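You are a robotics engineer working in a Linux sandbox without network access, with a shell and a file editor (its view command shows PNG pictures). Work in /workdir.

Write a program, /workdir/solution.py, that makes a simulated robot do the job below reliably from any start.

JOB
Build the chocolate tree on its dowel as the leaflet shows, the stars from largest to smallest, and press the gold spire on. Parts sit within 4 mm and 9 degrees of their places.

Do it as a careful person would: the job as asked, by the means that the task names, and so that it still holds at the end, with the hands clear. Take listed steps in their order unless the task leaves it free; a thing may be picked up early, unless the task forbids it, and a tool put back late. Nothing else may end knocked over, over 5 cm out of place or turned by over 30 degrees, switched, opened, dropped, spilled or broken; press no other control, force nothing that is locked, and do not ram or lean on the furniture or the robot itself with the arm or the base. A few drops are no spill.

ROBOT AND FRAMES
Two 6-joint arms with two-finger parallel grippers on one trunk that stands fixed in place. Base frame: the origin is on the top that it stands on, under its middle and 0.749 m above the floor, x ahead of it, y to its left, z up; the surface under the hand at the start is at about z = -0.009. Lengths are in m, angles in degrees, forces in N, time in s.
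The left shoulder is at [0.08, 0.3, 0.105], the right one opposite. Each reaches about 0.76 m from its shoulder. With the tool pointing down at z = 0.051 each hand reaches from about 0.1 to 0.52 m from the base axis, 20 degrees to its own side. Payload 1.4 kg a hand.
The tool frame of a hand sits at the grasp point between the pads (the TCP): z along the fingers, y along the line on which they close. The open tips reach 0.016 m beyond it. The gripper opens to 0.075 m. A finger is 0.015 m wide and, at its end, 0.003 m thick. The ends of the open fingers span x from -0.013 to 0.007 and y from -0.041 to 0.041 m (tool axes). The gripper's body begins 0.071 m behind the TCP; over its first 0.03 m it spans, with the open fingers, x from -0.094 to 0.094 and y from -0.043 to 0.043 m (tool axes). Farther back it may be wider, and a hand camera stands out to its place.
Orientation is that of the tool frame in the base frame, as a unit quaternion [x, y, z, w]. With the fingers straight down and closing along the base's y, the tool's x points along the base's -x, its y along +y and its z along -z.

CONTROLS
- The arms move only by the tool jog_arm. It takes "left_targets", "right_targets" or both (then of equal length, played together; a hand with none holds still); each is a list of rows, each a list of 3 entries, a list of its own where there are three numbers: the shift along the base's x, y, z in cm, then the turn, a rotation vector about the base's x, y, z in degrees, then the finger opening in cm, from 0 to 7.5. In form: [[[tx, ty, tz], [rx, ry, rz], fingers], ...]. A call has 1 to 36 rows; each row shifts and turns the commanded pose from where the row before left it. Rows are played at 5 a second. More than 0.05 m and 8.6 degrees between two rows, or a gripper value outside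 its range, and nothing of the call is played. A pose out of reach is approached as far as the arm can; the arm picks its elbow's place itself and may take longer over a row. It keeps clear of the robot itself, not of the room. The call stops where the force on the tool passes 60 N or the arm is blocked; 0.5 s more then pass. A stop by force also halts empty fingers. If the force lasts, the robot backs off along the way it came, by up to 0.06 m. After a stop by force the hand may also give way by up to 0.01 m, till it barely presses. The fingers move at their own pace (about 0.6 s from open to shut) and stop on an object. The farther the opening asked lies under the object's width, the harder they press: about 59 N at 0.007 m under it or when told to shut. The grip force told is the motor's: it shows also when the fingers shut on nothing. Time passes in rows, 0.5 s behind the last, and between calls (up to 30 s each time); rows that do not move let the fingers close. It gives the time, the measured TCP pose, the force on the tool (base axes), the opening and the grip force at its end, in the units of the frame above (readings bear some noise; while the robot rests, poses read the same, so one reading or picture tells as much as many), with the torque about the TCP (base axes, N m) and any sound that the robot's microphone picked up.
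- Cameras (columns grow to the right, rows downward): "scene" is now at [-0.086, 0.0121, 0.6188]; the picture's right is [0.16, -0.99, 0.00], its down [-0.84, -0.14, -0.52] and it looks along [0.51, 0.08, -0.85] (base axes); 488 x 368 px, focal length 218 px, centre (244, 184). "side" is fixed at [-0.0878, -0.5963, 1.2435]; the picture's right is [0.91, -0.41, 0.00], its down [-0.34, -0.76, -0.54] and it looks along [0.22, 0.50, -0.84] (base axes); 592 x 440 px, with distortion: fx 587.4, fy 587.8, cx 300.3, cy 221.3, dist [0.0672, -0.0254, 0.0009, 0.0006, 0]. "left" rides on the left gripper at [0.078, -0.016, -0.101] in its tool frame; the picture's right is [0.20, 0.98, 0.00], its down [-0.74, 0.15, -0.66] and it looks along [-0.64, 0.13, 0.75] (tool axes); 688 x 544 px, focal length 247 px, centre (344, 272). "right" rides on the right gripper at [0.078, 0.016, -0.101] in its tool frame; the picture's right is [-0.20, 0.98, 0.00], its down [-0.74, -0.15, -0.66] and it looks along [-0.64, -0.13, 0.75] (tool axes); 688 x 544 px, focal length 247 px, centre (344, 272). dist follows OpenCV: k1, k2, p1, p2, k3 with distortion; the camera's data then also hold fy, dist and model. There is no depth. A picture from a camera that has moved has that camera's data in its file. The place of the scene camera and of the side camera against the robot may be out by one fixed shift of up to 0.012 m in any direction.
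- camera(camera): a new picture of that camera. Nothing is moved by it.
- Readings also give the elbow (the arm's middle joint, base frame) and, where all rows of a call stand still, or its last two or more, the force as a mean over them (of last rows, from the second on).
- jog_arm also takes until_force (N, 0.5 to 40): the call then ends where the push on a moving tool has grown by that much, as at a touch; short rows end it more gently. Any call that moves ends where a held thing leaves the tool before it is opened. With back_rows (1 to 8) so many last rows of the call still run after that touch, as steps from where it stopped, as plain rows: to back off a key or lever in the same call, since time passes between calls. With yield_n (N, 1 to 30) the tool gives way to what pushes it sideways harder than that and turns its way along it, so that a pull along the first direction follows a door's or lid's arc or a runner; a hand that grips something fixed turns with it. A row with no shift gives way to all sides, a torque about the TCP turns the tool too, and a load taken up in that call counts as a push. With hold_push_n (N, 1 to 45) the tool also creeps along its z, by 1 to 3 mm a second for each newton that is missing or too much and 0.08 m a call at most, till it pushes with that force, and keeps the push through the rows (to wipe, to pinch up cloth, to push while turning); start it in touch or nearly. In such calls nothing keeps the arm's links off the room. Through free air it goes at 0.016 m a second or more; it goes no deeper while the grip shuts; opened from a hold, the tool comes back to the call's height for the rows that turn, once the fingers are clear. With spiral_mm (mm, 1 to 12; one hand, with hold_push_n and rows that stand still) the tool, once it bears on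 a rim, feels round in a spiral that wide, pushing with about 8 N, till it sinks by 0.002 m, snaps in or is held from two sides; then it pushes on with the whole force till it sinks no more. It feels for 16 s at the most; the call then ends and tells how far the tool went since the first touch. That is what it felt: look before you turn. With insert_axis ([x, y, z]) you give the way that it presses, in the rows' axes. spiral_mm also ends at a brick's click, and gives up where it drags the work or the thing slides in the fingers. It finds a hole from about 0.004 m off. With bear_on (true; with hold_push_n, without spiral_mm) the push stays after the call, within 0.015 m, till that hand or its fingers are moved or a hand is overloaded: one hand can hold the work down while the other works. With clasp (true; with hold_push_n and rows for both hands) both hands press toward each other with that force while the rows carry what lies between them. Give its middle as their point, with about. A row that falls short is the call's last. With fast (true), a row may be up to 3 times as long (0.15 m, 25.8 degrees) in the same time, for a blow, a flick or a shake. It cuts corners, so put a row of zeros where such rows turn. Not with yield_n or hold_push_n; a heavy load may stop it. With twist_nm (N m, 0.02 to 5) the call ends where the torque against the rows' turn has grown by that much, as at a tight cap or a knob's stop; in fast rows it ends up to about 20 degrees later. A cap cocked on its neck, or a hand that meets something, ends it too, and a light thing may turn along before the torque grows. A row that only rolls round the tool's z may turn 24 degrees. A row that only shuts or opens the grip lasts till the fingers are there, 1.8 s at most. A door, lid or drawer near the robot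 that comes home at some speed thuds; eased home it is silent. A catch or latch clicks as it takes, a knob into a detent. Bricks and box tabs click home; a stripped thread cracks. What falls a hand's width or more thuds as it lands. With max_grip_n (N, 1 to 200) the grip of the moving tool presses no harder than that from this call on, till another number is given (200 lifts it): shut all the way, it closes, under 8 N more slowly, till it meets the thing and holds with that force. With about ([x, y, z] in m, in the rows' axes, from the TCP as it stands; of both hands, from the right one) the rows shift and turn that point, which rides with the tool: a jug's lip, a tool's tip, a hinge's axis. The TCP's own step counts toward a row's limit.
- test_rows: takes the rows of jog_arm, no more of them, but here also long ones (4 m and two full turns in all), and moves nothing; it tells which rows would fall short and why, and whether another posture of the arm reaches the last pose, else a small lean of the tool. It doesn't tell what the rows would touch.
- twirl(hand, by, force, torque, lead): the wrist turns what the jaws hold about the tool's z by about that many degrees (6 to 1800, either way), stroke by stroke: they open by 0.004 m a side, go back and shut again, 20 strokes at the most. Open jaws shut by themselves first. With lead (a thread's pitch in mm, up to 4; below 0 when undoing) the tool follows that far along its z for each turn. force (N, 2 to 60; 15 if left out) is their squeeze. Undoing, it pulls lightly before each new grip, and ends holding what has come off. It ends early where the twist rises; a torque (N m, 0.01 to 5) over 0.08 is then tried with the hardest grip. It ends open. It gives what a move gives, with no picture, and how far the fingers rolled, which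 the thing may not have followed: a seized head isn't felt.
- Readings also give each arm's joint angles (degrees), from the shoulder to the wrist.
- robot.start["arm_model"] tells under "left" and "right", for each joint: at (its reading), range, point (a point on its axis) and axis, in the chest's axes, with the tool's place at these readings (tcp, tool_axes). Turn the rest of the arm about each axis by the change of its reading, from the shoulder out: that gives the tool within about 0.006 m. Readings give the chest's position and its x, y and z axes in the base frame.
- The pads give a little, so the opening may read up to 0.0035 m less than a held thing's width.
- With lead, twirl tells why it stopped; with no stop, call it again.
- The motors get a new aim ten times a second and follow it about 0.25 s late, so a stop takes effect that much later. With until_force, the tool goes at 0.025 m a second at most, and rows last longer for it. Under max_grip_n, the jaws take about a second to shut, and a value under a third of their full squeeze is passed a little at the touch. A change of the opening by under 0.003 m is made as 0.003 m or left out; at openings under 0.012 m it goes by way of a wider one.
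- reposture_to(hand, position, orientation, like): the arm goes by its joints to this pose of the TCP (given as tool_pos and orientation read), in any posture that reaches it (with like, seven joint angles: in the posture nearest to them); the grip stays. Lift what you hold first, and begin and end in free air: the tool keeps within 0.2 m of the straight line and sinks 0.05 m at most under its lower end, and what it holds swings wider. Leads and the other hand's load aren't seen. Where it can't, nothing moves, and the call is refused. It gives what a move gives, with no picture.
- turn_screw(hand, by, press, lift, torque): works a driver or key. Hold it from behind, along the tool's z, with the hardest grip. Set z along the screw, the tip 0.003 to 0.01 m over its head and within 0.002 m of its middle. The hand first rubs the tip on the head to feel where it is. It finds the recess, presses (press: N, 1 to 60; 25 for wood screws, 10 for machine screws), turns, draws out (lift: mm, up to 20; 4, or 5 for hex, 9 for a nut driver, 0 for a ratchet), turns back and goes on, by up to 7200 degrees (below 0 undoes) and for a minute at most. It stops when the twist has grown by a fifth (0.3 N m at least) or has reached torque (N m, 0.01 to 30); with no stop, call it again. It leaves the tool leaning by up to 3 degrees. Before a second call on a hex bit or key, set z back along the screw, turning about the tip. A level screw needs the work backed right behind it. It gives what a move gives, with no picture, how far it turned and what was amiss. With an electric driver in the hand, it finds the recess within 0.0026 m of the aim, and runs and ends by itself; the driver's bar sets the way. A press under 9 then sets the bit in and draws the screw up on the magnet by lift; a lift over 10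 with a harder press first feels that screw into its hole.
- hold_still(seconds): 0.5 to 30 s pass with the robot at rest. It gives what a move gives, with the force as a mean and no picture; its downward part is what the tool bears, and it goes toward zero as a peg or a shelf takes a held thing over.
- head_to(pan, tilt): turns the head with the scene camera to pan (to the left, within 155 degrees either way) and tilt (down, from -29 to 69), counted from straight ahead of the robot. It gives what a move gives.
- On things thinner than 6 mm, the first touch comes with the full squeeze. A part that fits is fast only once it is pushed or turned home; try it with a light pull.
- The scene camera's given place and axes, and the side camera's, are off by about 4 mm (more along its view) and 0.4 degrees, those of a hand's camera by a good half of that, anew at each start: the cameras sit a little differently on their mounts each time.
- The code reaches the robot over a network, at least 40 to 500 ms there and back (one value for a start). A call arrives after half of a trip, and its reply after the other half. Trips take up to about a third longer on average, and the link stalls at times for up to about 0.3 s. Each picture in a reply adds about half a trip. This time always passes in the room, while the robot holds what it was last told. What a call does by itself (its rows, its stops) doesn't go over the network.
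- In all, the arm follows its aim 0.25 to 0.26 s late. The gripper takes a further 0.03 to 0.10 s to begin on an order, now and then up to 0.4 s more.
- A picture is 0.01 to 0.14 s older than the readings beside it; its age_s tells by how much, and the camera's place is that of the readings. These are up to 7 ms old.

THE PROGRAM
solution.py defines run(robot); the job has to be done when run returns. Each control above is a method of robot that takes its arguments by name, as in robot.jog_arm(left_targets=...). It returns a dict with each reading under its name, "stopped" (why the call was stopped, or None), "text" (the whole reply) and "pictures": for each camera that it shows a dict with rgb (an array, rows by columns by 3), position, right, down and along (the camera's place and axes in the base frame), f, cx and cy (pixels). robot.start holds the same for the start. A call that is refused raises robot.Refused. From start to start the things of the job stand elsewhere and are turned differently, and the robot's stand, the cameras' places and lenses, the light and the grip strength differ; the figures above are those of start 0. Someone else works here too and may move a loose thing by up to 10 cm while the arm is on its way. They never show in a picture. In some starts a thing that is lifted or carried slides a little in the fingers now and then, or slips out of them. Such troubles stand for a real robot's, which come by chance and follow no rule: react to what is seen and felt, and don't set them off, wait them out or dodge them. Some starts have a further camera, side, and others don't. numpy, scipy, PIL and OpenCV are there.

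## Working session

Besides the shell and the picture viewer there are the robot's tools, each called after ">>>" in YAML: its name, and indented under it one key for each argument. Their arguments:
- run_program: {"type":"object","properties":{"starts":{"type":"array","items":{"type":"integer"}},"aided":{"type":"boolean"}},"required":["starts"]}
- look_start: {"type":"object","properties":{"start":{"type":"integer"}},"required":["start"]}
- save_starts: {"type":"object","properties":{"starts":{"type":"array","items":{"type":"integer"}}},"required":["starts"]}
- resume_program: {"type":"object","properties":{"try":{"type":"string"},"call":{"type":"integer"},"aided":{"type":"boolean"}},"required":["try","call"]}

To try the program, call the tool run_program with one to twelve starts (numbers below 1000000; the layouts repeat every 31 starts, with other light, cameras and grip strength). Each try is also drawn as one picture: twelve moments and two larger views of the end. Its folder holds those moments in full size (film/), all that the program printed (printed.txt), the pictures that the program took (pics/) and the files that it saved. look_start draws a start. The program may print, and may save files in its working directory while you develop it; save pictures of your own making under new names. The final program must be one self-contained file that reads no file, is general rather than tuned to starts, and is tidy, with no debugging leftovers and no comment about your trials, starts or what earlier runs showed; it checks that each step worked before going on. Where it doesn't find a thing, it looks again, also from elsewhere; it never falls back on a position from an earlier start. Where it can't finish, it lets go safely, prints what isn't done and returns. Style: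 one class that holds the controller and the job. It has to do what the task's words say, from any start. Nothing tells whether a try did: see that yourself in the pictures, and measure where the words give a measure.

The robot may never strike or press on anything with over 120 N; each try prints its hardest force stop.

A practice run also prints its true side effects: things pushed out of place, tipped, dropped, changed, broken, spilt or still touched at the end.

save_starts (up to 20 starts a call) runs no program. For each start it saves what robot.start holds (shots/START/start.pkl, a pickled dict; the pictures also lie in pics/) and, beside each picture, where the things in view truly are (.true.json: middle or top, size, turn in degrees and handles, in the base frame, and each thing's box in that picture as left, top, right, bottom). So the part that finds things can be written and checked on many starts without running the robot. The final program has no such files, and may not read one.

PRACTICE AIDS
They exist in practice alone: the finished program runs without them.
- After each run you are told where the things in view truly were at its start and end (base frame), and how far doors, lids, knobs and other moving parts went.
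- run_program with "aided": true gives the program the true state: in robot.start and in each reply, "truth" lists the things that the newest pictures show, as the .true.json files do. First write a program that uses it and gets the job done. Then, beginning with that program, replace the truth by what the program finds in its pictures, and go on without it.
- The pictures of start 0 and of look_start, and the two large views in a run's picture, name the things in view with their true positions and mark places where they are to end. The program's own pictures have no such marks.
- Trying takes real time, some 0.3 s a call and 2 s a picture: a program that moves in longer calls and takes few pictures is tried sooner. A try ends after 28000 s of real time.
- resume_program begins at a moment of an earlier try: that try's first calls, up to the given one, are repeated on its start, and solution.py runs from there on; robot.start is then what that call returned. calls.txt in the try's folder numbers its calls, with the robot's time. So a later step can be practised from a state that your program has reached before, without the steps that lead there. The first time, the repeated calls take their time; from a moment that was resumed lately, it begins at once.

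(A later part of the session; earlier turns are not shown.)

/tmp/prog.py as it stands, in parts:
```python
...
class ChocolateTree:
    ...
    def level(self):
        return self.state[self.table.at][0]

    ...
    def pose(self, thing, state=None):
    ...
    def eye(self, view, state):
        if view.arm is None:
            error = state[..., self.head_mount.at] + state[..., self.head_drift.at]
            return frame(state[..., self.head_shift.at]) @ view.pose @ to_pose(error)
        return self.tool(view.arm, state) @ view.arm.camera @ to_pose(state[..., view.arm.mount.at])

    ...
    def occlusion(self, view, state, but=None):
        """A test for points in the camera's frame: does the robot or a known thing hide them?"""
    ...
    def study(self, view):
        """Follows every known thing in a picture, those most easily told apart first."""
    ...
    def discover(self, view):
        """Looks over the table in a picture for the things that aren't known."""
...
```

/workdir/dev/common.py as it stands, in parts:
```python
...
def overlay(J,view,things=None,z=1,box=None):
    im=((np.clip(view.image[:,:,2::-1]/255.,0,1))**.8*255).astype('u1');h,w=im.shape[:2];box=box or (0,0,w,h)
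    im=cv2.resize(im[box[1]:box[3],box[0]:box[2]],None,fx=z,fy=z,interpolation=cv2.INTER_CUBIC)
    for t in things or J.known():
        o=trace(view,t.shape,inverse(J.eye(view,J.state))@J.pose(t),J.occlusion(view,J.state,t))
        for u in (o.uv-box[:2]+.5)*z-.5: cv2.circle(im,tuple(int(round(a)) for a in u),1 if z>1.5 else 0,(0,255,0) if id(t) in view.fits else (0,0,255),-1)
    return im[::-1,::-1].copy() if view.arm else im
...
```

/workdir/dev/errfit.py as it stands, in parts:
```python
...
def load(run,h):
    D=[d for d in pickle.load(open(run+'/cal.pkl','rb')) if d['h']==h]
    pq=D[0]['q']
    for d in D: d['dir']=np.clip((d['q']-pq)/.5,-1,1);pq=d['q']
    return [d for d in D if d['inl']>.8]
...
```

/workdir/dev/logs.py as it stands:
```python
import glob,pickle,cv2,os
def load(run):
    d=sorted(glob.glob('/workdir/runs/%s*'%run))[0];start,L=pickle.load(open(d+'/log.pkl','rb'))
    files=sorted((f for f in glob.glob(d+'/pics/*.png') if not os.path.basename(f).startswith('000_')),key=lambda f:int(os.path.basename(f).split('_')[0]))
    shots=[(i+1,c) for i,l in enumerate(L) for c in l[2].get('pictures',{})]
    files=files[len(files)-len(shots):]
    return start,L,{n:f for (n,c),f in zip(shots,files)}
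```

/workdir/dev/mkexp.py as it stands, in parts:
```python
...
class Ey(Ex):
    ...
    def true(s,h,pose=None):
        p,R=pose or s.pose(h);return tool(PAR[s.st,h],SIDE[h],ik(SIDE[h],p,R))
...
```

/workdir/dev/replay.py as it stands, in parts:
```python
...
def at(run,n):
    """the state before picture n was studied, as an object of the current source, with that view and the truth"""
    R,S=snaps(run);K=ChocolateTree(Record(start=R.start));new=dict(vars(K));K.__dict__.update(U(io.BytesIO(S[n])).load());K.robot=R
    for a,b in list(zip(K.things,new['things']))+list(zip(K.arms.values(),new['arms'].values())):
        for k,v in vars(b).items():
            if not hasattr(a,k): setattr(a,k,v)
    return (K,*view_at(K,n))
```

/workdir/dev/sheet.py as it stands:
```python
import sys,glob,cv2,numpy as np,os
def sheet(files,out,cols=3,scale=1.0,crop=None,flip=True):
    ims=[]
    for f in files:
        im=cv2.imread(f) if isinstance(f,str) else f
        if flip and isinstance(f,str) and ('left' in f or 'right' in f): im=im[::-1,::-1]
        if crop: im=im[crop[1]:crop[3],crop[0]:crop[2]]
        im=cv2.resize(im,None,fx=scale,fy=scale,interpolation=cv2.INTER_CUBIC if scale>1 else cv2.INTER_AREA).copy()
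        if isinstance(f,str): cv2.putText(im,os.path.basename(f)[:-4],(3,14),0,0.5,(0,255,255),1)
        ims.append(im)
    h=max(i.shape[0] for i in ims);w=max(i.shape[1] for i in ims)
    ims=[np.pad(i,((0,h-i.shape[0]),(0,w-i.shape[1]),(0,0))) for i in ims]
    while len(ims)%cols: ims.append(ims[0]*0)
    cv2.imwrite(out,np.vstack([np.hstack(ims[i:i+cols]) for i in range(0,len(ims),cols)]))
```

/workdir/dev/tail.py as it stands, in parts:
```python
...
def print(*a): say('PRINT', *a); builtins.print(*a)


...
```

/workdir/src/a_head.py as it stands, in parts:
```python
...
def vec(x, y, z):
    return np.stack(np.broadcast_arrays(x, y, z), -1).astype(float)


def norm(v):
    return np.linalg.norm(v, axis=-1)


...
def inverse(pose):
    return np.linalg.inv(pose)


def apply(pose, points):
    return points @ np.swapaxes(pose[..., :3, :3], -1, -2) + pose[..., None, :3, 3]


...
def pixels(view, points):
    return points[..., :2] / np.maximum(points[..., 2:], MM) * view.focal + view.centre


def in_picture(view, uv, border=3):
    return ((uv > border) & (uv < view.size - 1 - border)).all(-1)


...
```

```bash
cd /workdir && grep -h "EXP\|PRINT" runs/029_start9/dev.txt
```

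```text
EXP star 1 right 5 | 5.0  -1.8/8 | 5.0  -2.0/9 | 5.0  -2.0/8 | 5.0  -2.0/9 | 5.0  -2.1/8 | 4.9  -2.8/6 | 5.0  -2.9/6 | 5.0  -2.9/6 | 5.0  -2.9/6 | 5.0  -2.9/6 | 5.0  -2.9/6 | 5.0  -2.9/6
EXP star 2 right 12 | 13.0  -1.5/8 | 12.3  -1.4/7 | 11.6  -2.6/6 | 12.3  -3.1/10 | 11.9  -3.8/5 | 12.3  -4.0/9 | 11.9  -4.9/6 | 12.1  -5.0/6 | 12.1  -4.9/5 | 12.1  -4.9/5 | 12.1  -5.0/5 | 12.1  -5.0/6
EXP star 3 left 7 | 6.1  -1.4/8 | 6.6  -1.5/9 | 6.5  -1.5/10 | 7.5  -2.1/5 | 6.9  -2.6/10 | 7.5  -3.0/6 | 6.9  -3.5/9 | 6.6  -4.0/6 | 7.0  -4.6/7 | 7.5  -4.9/9 | 7.0  -5.1/6 | 6.9  -5.4/9
EXP star 4 right 12 | 11.0  -1.1/5 | 11.9  -1.5/8 | 12.5  -1.4/7 | 11.7  -1.5/8 | 12.5  -1.1/5 | 11.9  -1.6/10 | 12.4  -1.5/7 | 11.5  -2.8/7 | 12.4  -3.5/7 | 12.5  -3.7/9 | 12.2  -4.4/7 | 11.7  -5.1/7
EXP star 5 left 16 | 16.7  -1.8/8 | 16.1  -1.6/6 | 16.3  -2.1/9 | 15.9  -2.5/10 | 16.6  -2.6/9 | 16.4  -2.6/8 | 16.4  -2.6/8 | 16.4  -2.8/9 | 16.1  -5.0/6 | 16.0  -5.1/6 | 15.9  -5.6/11 | 16.6  -5.6/10
EXP star 6 left 24 | 23.6  -1.5/8 | 23.6  -2.2/9 | 23.8  -2.1/7 | 23.8  -2.1/6 | 24.0  -2.1/6 | 24.0  -2.1/6 | 24.0  -2.3/9 | 23.6  -2.6/9 | 24.4  -3.2/10 | 23.8  -3.6/10 | 24.4  -3.6/10 | 24.4  -4.6/5
```

```bash
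cd /workdir && grep -n "FORGET\|PRINT\|   !" runs/020_start7/dev.txt | head; awk '/PLAN.*star 3/{f=1} f{print; n++} n>42{exit}' runs/020_start7/dev.txt | cut -c1-150; cat dev/common.py | head -60; grep -h " pick " runs/020*/dev.txt | awk '{print $10,$11,$12}' | sed 's/ n[0-9]*//; s/\[.*//' | sort | awk '{k=$1; if($1=="star")k=$1$2; a[k]=a[k]" "($1=="star"?$3:$2)} END{for(k in a)print k,a[k]}'
```

```text
87:  FORGET 346 star 3
89:PRINT Trouble: the star 3 isn't where it was.
94:   ! 365 stopped in row 6 (left hand): the held thing left the tool; the commanded pose is now the measured one []
95:  FORGET 365 star 3
96:PRINT Trouble: the star 3 slipped out of the fingers.
111:PRINT Trouble: the star 3 can't be found.
239:   ! 897 None ['heard: snap']
PLAN 334 t481 star 3 left h41 a35 cost 0.0  [38.6 47.6]
  look 337 l confirm fits 3 known 15 | star 3 q0.82 n264 [-10.1  -1.8   2.6] tilt0 yaw1
  look 343 l confirm fits 2 known 15 | star 3 MISS [ 14.9 -62.9   2.6] tilt0 yaw-0
  FORGET 346 star 3
  look 346 l inspect fits 3 known 15 | star 3 q0.76 n358 [-10.1  -1.1   2.8] tilt0 yaw0
PRINT Trouble: the star 3 isn't where it was.
PLAN 348 t498 star 3 left h41 a35 cost 0.0  [36.1 53.8]
  look 351 l confirm fits 3 known 15 | star 3 q0.82 n267 [-10.1  -1.2   2.7] tilt0 yaw0
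  look 354 l confirm fits 2 known 15 | star 3 q0.88 n227 [-10.1  -1.2   2.7] tilt0 yaw0
  grasp 364 True 52.7 33.1
   ! 365 stopped in row 6 (left hand): the held thing left the tool; the commanded pose is now the measured one []
  FORGET 365 star 3
PRINT Trouble: the star 3 slipped out of the fingers.
  look 370 r survey fits 0 known 14
  look 375 l survey fits 2 known 14
  look 378 l survey fits 8 known 14
  look 381 l survey fits 8 known 14
  look 386 r survey fits 6 known 14
  look 391 l survey fits 7 known 14
  look 394 l survey fits 6 known 14
  look 398 l survey fits 1 known 14
  look 402 l survey fits 1 known 14
  look 407 r survey fits 8 known 14
  look 410 r survey fits 2 known 14
  look 415 l survey fits 8 known 14
  look 418 l survey fits 6 known 14
  look 423 r survey fits 8 known 14
PRINT Trouble: the star 3 can't be found.
  look 428 l survey fits 2 known 14
  look 431 l survey fits 7 known 14
  look 434 l survey fits 7 known 14
  look 437 l survey fits 2 known 14
  look 442 r survey fits 0 known 14
  look 445 r survey fits 6 known 14
  look 450 l survey fits 9 known 14
  look 453 l survey fits 10 known 15 | star 3 q0.74 n230 [-10.7  -1.7   2.7] tilt0 yaw1
PLAN 455 t705 star 3 left h42 a35 cost 0.0  [36.  53.6]
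  look 458 l confirm fits 3 known 15 | star 3 q0.82 n269 [-10.7  -1.5   2.6] tilt0 yaw1
  look 462 l confirm fits 2 known 15 | star 3 q0.88 n228 [-10.6  -1.4   2.6] tilt0 yaw1
  grasp 472 True 52.7 32.1
  look 474 l pick fits 3 known 15 | star 3 q0.88 n173 [-10.3  -1.2   2.8] tilt1 yaw1 | foot MISS [-7.9 -2.8  2.7] tilt0
  look 477 l thread fits 8 known 15 | star 3 q0.81 n174 [-5.9 -4.1  1.8] tilt1 yaw0 | foot q0.82 n155 [-7.9 -2.8  2.7] tilt0 | off [-2.   1.7 21. ] tr
  look 485 r thread fits 5 known 15 | star 3 q0.89 n180 [-8.2 -2.6  2.5] tilt1 yaw1 | foot q0.92 n117 [-7.9 -2.8  2.7] tilt0 | off [-2.3  1.3  4.8] tr
import sys,pickle,json,glob,time,types,os
sys.path[:0]=['/workdir/dev']
import numpy as np,cv2
np.set_printoptions(precision=3,suppress=True,linewidth=200)
def source(): return ''.join(open(f).read() for f in sorted(glob.glob('/workdir/src/*.py')))
open('/tmp/prog.py','w').write(source());sys.path.insert(0,'/tmp')
import prog
from prog import *
from sheet import sheet
def tname(t):
    n=t['name']
    if 'star' in n: return 'star %d'%(1+int(np.argmin([abs(s[0]*2e-3-t['size'][0]) for s in STARS.values()])))
    return n.split()[-1]
def alltruth(st):
    Tt={}
    for f in glob.glob(f'/workdir/shots/{st%31}/pics/*.true.json'):
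        for t in json.load(open(f))['things']: Tt[(t['name'],tuple(t['centre']))]=t
    return list(Tt.values())
def true_rest(t):
    n=tname(t);c=np.array([*t['centre'][:2],0]);y=t['yaw']*DEG
    if n=='leaflet': return frame(c,turn(UP*y))@frame((0,-.0965,0))
    return lying(n,c,y+np.pi*(n=='spire'))
def overlay(J,view,things=None,z=1,box=None):
    im=((np.clip(view.image[:,:,2::-1]/255.,0,1))**.8*255).astype('u1');h,w=im.shape[:2];box=box or (0,0,w,h)
    im=cv2.resize(im[box[1]:box[3],box[0]:box[2]],None,fx=z,fy=z,interpolation=cv2.INTER_CUBIC)
    for t in things or J.known():
        o=trace(view,t.shape,inverse(J.eye(view,J.state))@J.pose(t),J.occlusion(view,J.state,t))
        for u in (o.uv-box[:2]+.5)*z-.5: cv2.circle(im,tuple(int(round(a)) for a in u),1 if z>1.5 else 0,(0,255,0) if id(t) in view.fits else (0,0,255),-1)
    return im[::-1,::-1].copy() if view.arm else im
def errors(J,tr):
    o=[]
    for th in J.known():
        if th.holder is not J.table or th is J.leaflet: continue
        M=J.pose(th);c=middle(th.name,M);C=[t for t in tr if tname(t)==th.name];t=min(C,key=lambda t:norm(c-t['centre']))
        o.append((th.name,(c-t['centre'])*1e3))
    return o
def restored(start,run='007_start8'):
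    J=ChocolateTree(Record(start=start));J.state,J.cov,L=pickle.load(open(f'/workdir/dev/{run}.state','rb'))
    for t,(k,r,s) in zip(J.things,L): t.holder=J.table if k else None;t.rest=r;t.sightings=s
    for a in J.arms.values(): J.fade(a.drift,0)
    return J
def zoom(J,v,th,size=420,pad=10,at=None,r=None):
    C=inverse(J.eye(v,J.state))@J.pose(th);uv=trace(v,th.shape,C).uv
    c=(uv.min(0)+uv.max(0))/2 if at is None else pixels(v,apply(C,np.array([at],float)))[0];r=r or (uv.max(0)-uv.min(0)).max()/2+pad
    z=size/2/r*(-1 if v.arm else 1);A=np.array([[z,0,size/2-z*c[0]],[0,z,size/2-z*c[1]]])
    im=cv2.warpAffine(((np.clip(v.image[:,:,2::-1]/255.,0,1))**.8*255).astype('u1'),A,(size,size),flags=cv2.INTER_CUBIC)
    o=trace(v,th.shape,C,J.occlusion(v,J.state,th),1.5)
    for p,w in zip(o.uv@A[:,:2].T+A[:,2],o.outward): cv2.circle(im,tuple(int(round(a)) for a in p),1,((0,255,0) if w else (255,200,0)) if id(th) in v.fits else (0,0,255),-1)
    return im
trunk  q0.75 q0.82 q0.83 q0.86 q0.89 q0.91 q0.92 q0.95 q0.96 q0.96
star1  MISS q0.59 q0.69 q0.71 q0.73 q0.75 q0.79 q0.80 q0.84 q0.85 q0.88 q0.88
ring  q0.64 q0.66 q0.69 q0.71 q0.72 q0.73 q0.74 q0.74 q0.76 q0.78 q0.79 q0.79 q0.79 q0.81 q0.81 q0.85 q0.85 q0.85 q0.87 q0.87 q0.88 q0.88 q0.89 q0.90 q0.90 q0.90 q0.91 q0.91 q0.92 q0.92 q0.92 q0.93 q0.93 q0.93 q0.93 q0.94 q0.94 q0.94 q0.97 q0.98
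star2  q0.64 q0.73 q0.76 q0.78 q0.80 q0.85 q0.85 q0.90
star3  q0.75 q0.75 q0.76 q0.78 q0.85 q0.88 q0.89 q0.93
star4  q0.76 q0.78 q0.79 q0.79 q0.88 q0.89 q0.89 q0.92
star5  q0.60 q0.64 q0.72 q0.82 q0.83 q0.86 q0.89 q0.92
star6  q0.81 q0.82 q0.86 q0.91 q0.92 q0.94 q0.95 q0.95
spire  q0.81 q0.85 q0.85 q0.87 q0.88 q0.89 q0.91 q0.91 q0.92
```

```bash
cd /workdir && cat > /tmp/a.py <<'E'
import sys;sys.path.insert(0,'/workdir/dev')
from replay import *
ims=[]
for n in (370,375,378,381,391,394,398,402,415,453):
    K,v,tr=at('020_start7',n);K.study(v)
    p=vec(.361,.538,K.level()+.008);e=K.eye(v,K.state);c=apply(inverse(e),p[None]);uv=pixels(v,c)
    k=norm(K.spots-p*[1,1,0]).argmin()
    print(n,uv,in_picture(v,uv),'far',norm(c),'steep',e[2,3]/norm(c),'hid',K.occlusion(v,K.state)(c),'int %.2f of %.1f'%(K.interest[k],K.interest.sum()), 'eye',e[:3,3])
print(ConvexHull(np.array(K.territory)[:,:2]).points[ConvexHull(np.array(K.territory)[:,:2]).vertices], K.pose(K.leaflet)[:3,3])
E
python /tmp/a.py
```

```text
370 [[  29557.178 -157453.453]] [False] far [0.857] steep [0.282] hid [False] int 1.00 of 956.0 eye [ 0.295 -0.283  0.242]
375 [[291.088 168.002]] [ True] far [0.367] steep [0.793] hid [False] int 0.40 of 725.3 eye [0.187 0.388 0.291]
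378 [[3356.206 -943.888]] [False] far [0.625] steep [0.398] hid [False] int 0.95 of 641.4 eye [0.131 0.01  0.249]
381 [[ 1849.173 -1343.378]] [False] far [0.391] steep [0.722] hid [False] int 0.95 of 605.3 eye [0.336 0.264 0.282]
391 [[372.695 361.495]] [ True] far [0.533] steep [0.408] hid [ True] int 0.95 of 503.2 eye [0.124 0.111 0.218]
394 [[424.277 252.129]] [ True] far [0.476] steep [0.554] hid [False] int 0.95 of 475.2 eye [0.154 0.196 0.264]
398 [[ -73167.836 -107969.037]] [False] far [0.584] steep [0.408] hid [False] int 0.95 of 435.1 eye [0.222 0.021 0.238]
402 [[465.313  18.997]] [ True] far [0.246] steep [0.92] hid [False] int 0.95 of 400.1 eye [0.323 0.438 0.227]
415 [[ 50224.232 -91750.96 ]] [False] far [0.423] steep [0.588] hid [False] int 0.96 of 312.0 eye [0.179 0.244 0.249]
453 [[646.576  61.704]] [ True] far [0.394] steep [0.735] hid [False] int 0.38 of 171.1 eye [0.229 0.3   0.29 ]
[[ 0.615  0.375]
 [ 0.361  0.538]
 [ 0.     0.4  ]
 [ 0.    -0.4  ]
 [ 0.45  -0.4  ]
 [ 0.597  0.108]] [ 0.71   0.155 -0.003]
```

```bash
cd /workdir && cat dev/sheet.py; cat > /tmp/a.py <<'E'
import sys;sys.path.insert(0,'/workdir/dev')
from replay import *
ims=[]
for n in (375,394):
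    K,v,tr=at('020_start7',n);K.study(v)
    idf=K.identify
    def ident(*a):
        r=idf(*a);print(n,a[1][:2],'r %.3f'%a[2],r[:2]);return r
    K.identify=ident;m=K.match
    def mm(*a):
        r=m(*a);print('   match',r and r.quality);return r
    K.match=mm
    K.discover(v)
    ims.append(overlay(K,v))
    p=vec(.351,.536,K.level()+.008);e=K.eye(v,K.state);c=apply(inverse(e),p[None]);u=pixels(v,c)[0].astype(int)
    ims.append(cv2.resize(overlay(K,v,box=(u[0]-68,u[1]-54,u[0]+68,u[1]+54),z=5),(688,544)))
cv2.imwrite('v/a.png',np.vstack([np.hstack(ims[:2]),np.hstack(ims[2:])]))
E
python /tmp/a.py
```

```text
import sys,glob,cv2,numpy as np,os
def sheet(files,out,cols=3,scale=1.0,crop=None,flip=True):
    ims=[]
    for f in files:
        im=cv2.imread(f) if isinstance(f,str) else f
        if flip and isinstance(f,str) and ('left' in f or 'right' in f): im=im[::-1,::-1]
        if crop: im=im[crop[1]:crop[3],crop[0]:crop[2]]
        im=cv2.resize(im,None,fx=scale,fy=scale,interpolation=cv2.INTER_CUBIC if scale>1 else cv2.INTER_AREA).copy()
        if isinstance(f,str): cv2.putText(im,os.path.basename(f)[:-4],(3,14),0,0.5,(0,255,255),1)
        ims.append(im)
    h=max(i.shape[0] for i in ims);w=max(i.shape[1] for i in ims)
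    ims=[np.pad(i,((0,h-i.shape[0]),(0,w-i.shape[1]),(0,0))) for i in ims]
    while len(ims)%cols: ims.append(ims[0]*0)
    cv2.imwrite(out,np.vstack([np.hstack(ims[i:i+cols]) for i in range(0,len(ims),cols)]))
375 [0.256 0.748] r 0.103 (0, None)
375 [0.654 0.748] r 0.052 (0, None)
375 [0.358 0.536] r 0.040 (np.float64(0.4604414074545343), 'star 3')
375 [0.744 0.62 ] r 0.026 (0, None)
375 [0.78  0.584] r 0.024 (0, None)
375 [0.584 0.388] r 0.007 (0, None)
375 [0.576 0.374] r 0.006 (0, None)
375 [0.598 0.354] r 0.006 (0, None)
375 [0.718 0.646] r 0.038 (0, None)
375 [0.434 0.748] r 0.007 (0, None)
375 [0.202 0.566] r 0.006 (0, None)
375 [0.136 0.506] r 0.012 (0, None)
375 [0.152 0.49 ] r 0.011 (0, None)
   match 0.6841903089517906
394 [0.156 0.664] r 0.034 (np.float64(0.36395145247707184), 'spire')
394 [0.112 0.736] r 0.007 (np.float64(0.37922946946451497), 'spire')
394 [0.182 0.578] r 0.062 (0, None)
394 [0.356 0.532] r 0.040 (np.float64(0.4492291433216763), 'star 3')
394 [0.346 0.7  ] r 0.031 (0, None)
394 [0.096 0.748] r 0.024 (np.float64(0.546333823846664), 'spire')
394 [0.264 0.748] r 0.019 (0, None)
394 [0.242 0.66 ] r 0.015 (0, None)
394 [0.626 0.092] r 0.010 (np.float64(0.040148392028281576), 'star 6')
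394 [0.612 0.076] r 0.009 (np.float64(0.07649025070263851), 'star 5')
394 [0.088 0.602] r 0.009 (np.float64(0.1328415309915325), 'star 6')
394 [0.34  0.154] r 0.008 (0, None)
394 [0.326 0.13 ] r 0.008 (0, None)
394 [0.67  0.132] r 0.007 (0, None)
394 [0.598 0.352] r 0.007 (0, None)
394 [0.582 0.388] r 0.007 (0, None)
394 [0.712 0.172] r 0.007 (0, None)
394 [0.398 0.18 ] r 0.007 (0, None)
394 [0.324 0.114] r 0.007 (0, None)
394 [0.576 0.37 ] r 0.006 (0, None)
394 [0.586 0.05 ] r 0.006 (0, None)
394 [0.378 0.176] r 0.006 (0, None)
394 [0.084 0.614] r 0.017 (np.float64(0.16583705408997), 'ring')
394 [0.198 0.644] r 0.013 (np.float64(0.36367029644549753), 'spire')
394 [0.254 0.574] r 0.012 (0, None)
394 [0.144 0.718] r 0.008 (np.float64(0.05323109407785362), 'ring')
394 [0.102 0.466] r 0.025 (0, None)
394 [0.084 0.564] r 0.016 (0, None)
394 [0.082 0.646] r 0.014 (np.float64(0.040166973375154735), 'star 6')
   match 0.6631483197554501
```

View /workdir/v/a.png

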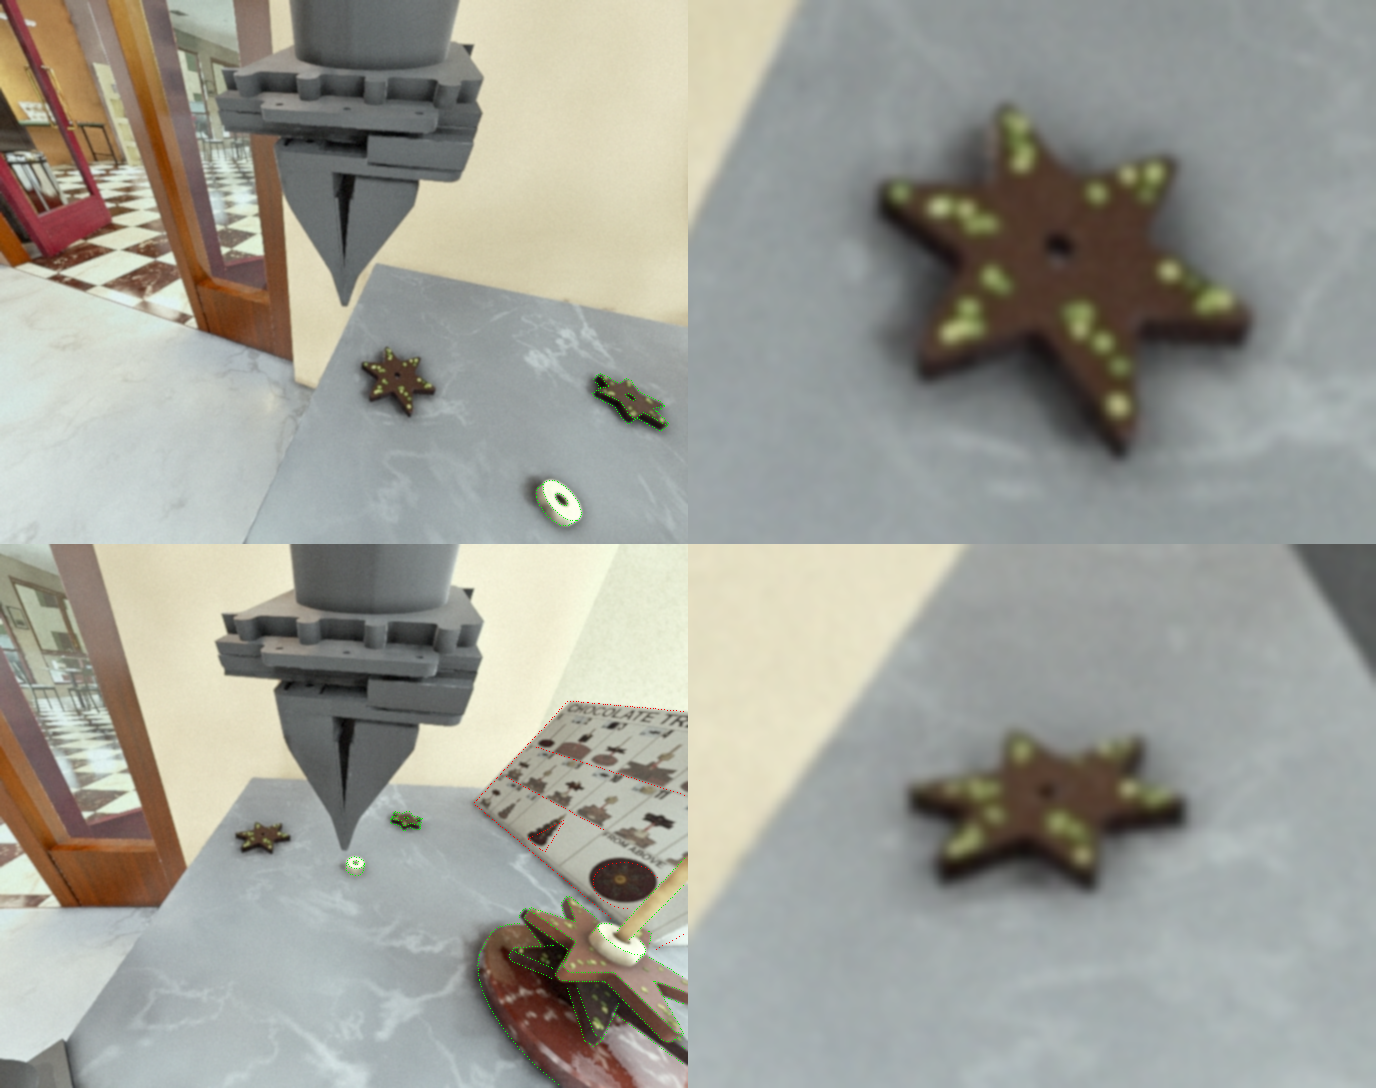

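```bash
cd /workdir && ls shots | sort -n | tr '\n' ' '; python - <<'E'
import json,glob,collections
C=collections.Counter()
for d in glob.glob('shots/*'):
    T={}
    for f in glob.glob(d+'/pics/*.true.json'):
        for t in json.load(open(f))['things']: T[(t['name'],tuple(t['centre']))]=t
    for t in T.values(): C[(t['name'],t.get('tilt'),tuple(t['size']))]+=1
for k,v in sorted(C.items(),key=str): print(k,v)
E
grep -c FORGET runs/02*/dev.txt | tr '\n' ' '; cat dev/recall.py
```

```text
0 1 2 3 4 5 6 7 8 9 10 11 12 13 14 15 16 17 18 19 20 21 22 23 24 25 26 27 28 29 30 ('chocolate star', 0, (0.058, 0.052, 0.012)) 31
('chocolate star', 0, (0.072, 0.065, 0.012)) 31
('chocolate star', 0, (0.086, 0.077, 0.012)) 31
('chocolate star', 0, (0.1, 0.089, 0.012)) 31
('chocolate star', 0, (0.116, 0.103, 0.012)) 31
('chocolate star', 0, (0.132, 0.117, 0.012)) 31
('chocolate tree leaflet', 0, (0.42, 0.193, 0.265)) 31
('chocolate trunk', 0, (0.038, 0.038, 0.026)) 31
('gold spire', 88, (0.027, 0.027, 0.068)) 31
('marble tree foot', 0, (0.15, 0.15, 0.206)) 31
('white chocolate ring', 0, (0.028, 0.028, 0.014)) 155
runs/020_start0/dev.txt:0 runs/020_start10/dev.txt:0 runs/020_start12/dev.txt:0 runs/020_start13/dev.txt:2 runs/020_start14/dev.txt:3 runs/020_start15/dev.txt:0 runs/020_start16/dev.txt:4 runs/020_start17/dev.txt:2 runs/020_start7/dev.txt:2 runs/020_start9/dev.txt:2 runs/021_start0/dev.txt:0 runs/021_start14/dev.txt:1 runs/021_start16/dev.txt:0 runs/021_start7/dev.txt:0 runs/022_start0/dev.txt:5 runs/022_start16/dev.txt:8 runs/022_start7/dev.txt:6 runs/022_start9/dev.txt:6 runs/023_start16/dev.txt:0 runs/023_start40/dev.txt:0 runs/023_start9/dev.txt:2 runs/024_start16/dev.txt:0 runs/024_start40/dev.txt:0 runs/024_start9/dev.txt:1 runs/025_start40/dev.txt:4 runs/025_start9/dev.txt:7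 runs/026_start9/dev.txt:0 runs/027_start16/dev.txt:0 runs/027_start9/dev.txt:2 runs/028_start16/dev.txt:1 runs/028_start9/dev.txt:1 runs/029_start9/dev.txt:0 """discover's recall with everything but the foot forgotten"""
from replay import *
import collections
res=collections.defaultdict(list);bad=[]
for run in sys.argv[1:]:
    R,S=snaps(run);ns=[n for n in sorted(S) if n and 'scene' not in R.L[n-1][2]['pictures']]
    for n in ns[:22]:
        K,v,tr=at(run,n);K.study(v)
        if not v.fits or any(a.load for a in K.arms.values()): continue
        eye=K.eye(v,K.state);seen=[]
        T=[t for t in tr if tname(t) not in('leaflet','foot')];off=np.median([e for _,e in errors(K,alltruth(int(run.split('start')[1])))],0)*1e-3
        for p in K.parts: p.holder=None
        hid=K.occlusion(v,K.state);K.discover(v)
        for t in T:
            c=np.array(t['centre'])+off;d=c-eye[:3,3];P=apply(inverse(eye),c+np.array([[0,0,0],[.03,0,0],[-.03,0,0],[0,.03,0],[0,-.03,0]]))
            got=[p for p in K.parts if p.holder and p.name==tname(t) and norm((middle(p.name,K.pose(p))-c)[:2])<.012];seen+=got
            if in_picture(v,pixels(v,P)).all() and not hid(P).any() and -d[2]/norm(d)>.55 and norm(d)<.44:
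                res[tname(t)[:4]].append(bool(got))
                if not got: bad.append((run,n,tname(t),round(norm(d),2),round(-d[2]/norm(d),2)))
        for p in K.parts:
            if p.holder and not any(p is s for s in seen): print('FALSE',run,n,p.name,K.pose(p)[:3,3])
print({k:'%d/%d'%(sum(v),len(v)) for k,v in res.items()});print(bad)
```

>>> save_starts:
  starts: [101,102,103,104,105,106,107,108,109,110,111,112,113,114,115,116,117,118,119,120]

```text
shots/101: start.pkl, pics/000_scene.true.json, pics/000_right.true.json, pics/000_left.true.json, pics/000_side.true.json
shots/102: start.pkl, pics/000_scene.true.json, pics/000_right.true.json, pics/000_left.true.json, pics/000_side.true.json
shots/103: start.pkl, pics/000_scene.true.json, pics/000_right.true.json, pics/000_left.true.json, pics/000_side.true.json
shots/104: start.pkl, pics/000_scene.true.json, pics/000_right.true.json, pics/000_left.true.json, pics/000_side.true.json
shots/105: start.pkl, pics/000_scene.true.json, pics/000_right.true.json, pics/000_left.true.json, pics/000_side.true.json
shots/106: start.pkl, pics/000_scene.true.json, pics/000_right.true.json, pics/000_left.true.json, pics/000_side.true.json
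shots/107: start.pkl, pics/000_scene.true.json, pics/000_right.true.json, pics/000_left.true.json, pics/000_side.true.json
shots/108: start.pkl, pics/000_scene.true.json, pics/000_right.true.json, pics/000_left.true.json, pics/000_side.true.json
shots/109: start.pkl, pics/000_scene.true.json, pics/000_right.true.json, pics/000_left.true.json, pics/000_side.true.json
shots/110: start.pkl, pics/000_scene.true.json, pics/000_right.true.json, pics/000_left.true.json, pics/000_side.true.json
shots/111: start.pkl, pics/000_scene.true.json, pics/000_right.true.json, pics/000_left.true.json, pics/000_side.true.json
shots/112: start.pkl, pics/000_scene.true.json, pics/000_right.true.json, pics/000_left.true.json, pics/000_side.true.json
shots/113: start.pkl, pics/000_scene.true.json, pics/000_right.true.json, pics/000_left.true.json, pics/000_side.true.json
shots/114: start.pkl, pics/000_scene.true.json, pics/000_right.true.json, pics/000_left.true.json, pics/000_side.true.json
shots/115: start.pkl, pics/000_scene.true.json, pics/000_right.true.json, pics/000_left.true.json, pics/000_side.true.json
shots/116: start.pkl, pics/000_scene.true.json, pics/000_right.true.json, pics/000_left.true.json, pics/000_side.true.json
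shots/117: start.pkl, pics/000_scene.true.json, pics/000_right.true.json, pics/000_left.true.json, pics/000_side.true.json
shots/118: start.pkl, pics/000_scene.true.json, pics/000_right.true.json, pics/000_left.true.json, pics/000_side.true.json
shots/119: start.pkl, pics/000_scene.true.json, pics/000_right.true.json, pics/000_left.true.json, pics/000_side.true.json
shots/120: start.pkl, pics/000_scene.true.json, pics/000_right.true.json, pics/000_left.true.json, pics/000_side.true.json
```

```bash
cd /workdir && python - <<'E'
import json,glob,collections
C=collections.Counter()
for d in glob.glob('shots/1??'):
    T={}
    for f in glob.glob(d+'/pics/*.true.json'):
        for t in json.load(open(f))['things']: T[(t['name'],tuple(t['centre']))]=t
    for t in T.values(): C[(t['name'],t.get('tilt'),tuple(t['size']))]+=1
for k,v in sorted(C.items(),key=str): print(k,v)
E
grep -B1 -A1 FORGET runs/020_start{13,14,17}/dev.txt | cut -c1-140
```

```text
('chocolate star', 0, (0.058, 0.052, 0.012)) 20
('chocolate star', 0, (0.072, 0.065, 0.012)) 20
('chocolate star', 0, (0.086, 0.077, 0.012)) 20
('chocolate star', 0, (0.1, 0.089, 0.012)) 20
('chocolate star', 0, (0.116, 0.103, 0.012)) 20
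('chocolate star', 0, (0.132, 0.117, 0.012)) 20
('chocolate tree leaflet', 0, (0.42, 0.193, 0.265)) 20
('chocolate trunk', 0, (0.038, 0.038, 0.026)) 20
('gold spire', 88, (0.027, 0.027, 0.068)) 20
('marble tree foot', 0, (0.15, 0.15, 0.206)) 20
('white chocolate ring', 0, (0.028, 0.028, 0.014)) 100
runs/020_start13/dev.txt-  look 230 l leave_on_dowel fits 6 known 15 | foot q0.87 n219 [-5.6  0.4  3.9] tilt0 | ring MISS [-5.6  1.4  3.9] t
runs/020_start13/dev.txt:  FORGET 230 ring
runs/020_start13/dev.txt-  look 233 l inspect fits 8 known 15
--
runs/020_start13/dev.txt-  look 297 r confirm fits 7 known 15 | ring MISS [-65.1  28.4   3.6] tilt0
runs/020_start13/dev.txt:  FORGET 300 ring
runs/020_start13/dev.txt-  look 300 r inspect fits 10 known 15 | ring q0.87 n74 [-8.8 -2.6  4. ] tilt0
--
runs/020_start14/dev.txt-  grasp 385 True 52.1 40.7
runs/020_start14/dev.txt:  FORGET 387 star 4
runs/020_start14/dev.txt-  look 387 l pick fits 5 known 14 | star 3 q0.75 n180 [12.6  1.2  0.8] tilt0 yaw-1 | foot q0.89 n111 [10.5 -0.3  1.
--
runs/020_start14/dev.txt-  grasp 449 True 26.5 10.6
runs/020_start14/dev.txt:  FORGET 451 star 6
runs/020_start14/dev.txt-  look 451 l pick fits 5 known 14 | ring q0.93 n79 [10.1  0.   0.7] tilt0 | foot q0.76 n53 [10.7 -0.6  1.1] tilt0
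--
runs/020_start14/dev.txt-   ! 502 stopped in row 7 (right hand): the held thing left the tool; the commanded pose is now the measured one []
runs/020_start14/dev.txt:  FORGET 502 star 4
runs/020_start14/dev.txt-PRINT Trouble: the star 4 slipped out of the fingers.
--
runs/020_start17/dev.txt-  look 609 l leave_on_dowel fits 6 known 15 | foot q0.93 n111 [5.6 4.6 3. ] tilt0 | ring MISS [6.6 4.6 3. ] tilt0
runs/020_start17/dev.txt:  FORGET 609 ring
runs/020_start17/dev.txt-  look 612 l inspect fits 6 known 15
--
runs/020_start17/dev.txt-  look 734 l leave_on_dowel fits 7 known 15 | foot q0.97 n91 [5.6 4.4 3.2] tilt0 | ring MISS [5.6 4.4 4.2] tilt0
runs/020_start17/dev.txt:  FORGET 734 ring
runs/020_start17/dev.txt-  look 737 l inspect fits 5 known 15
```

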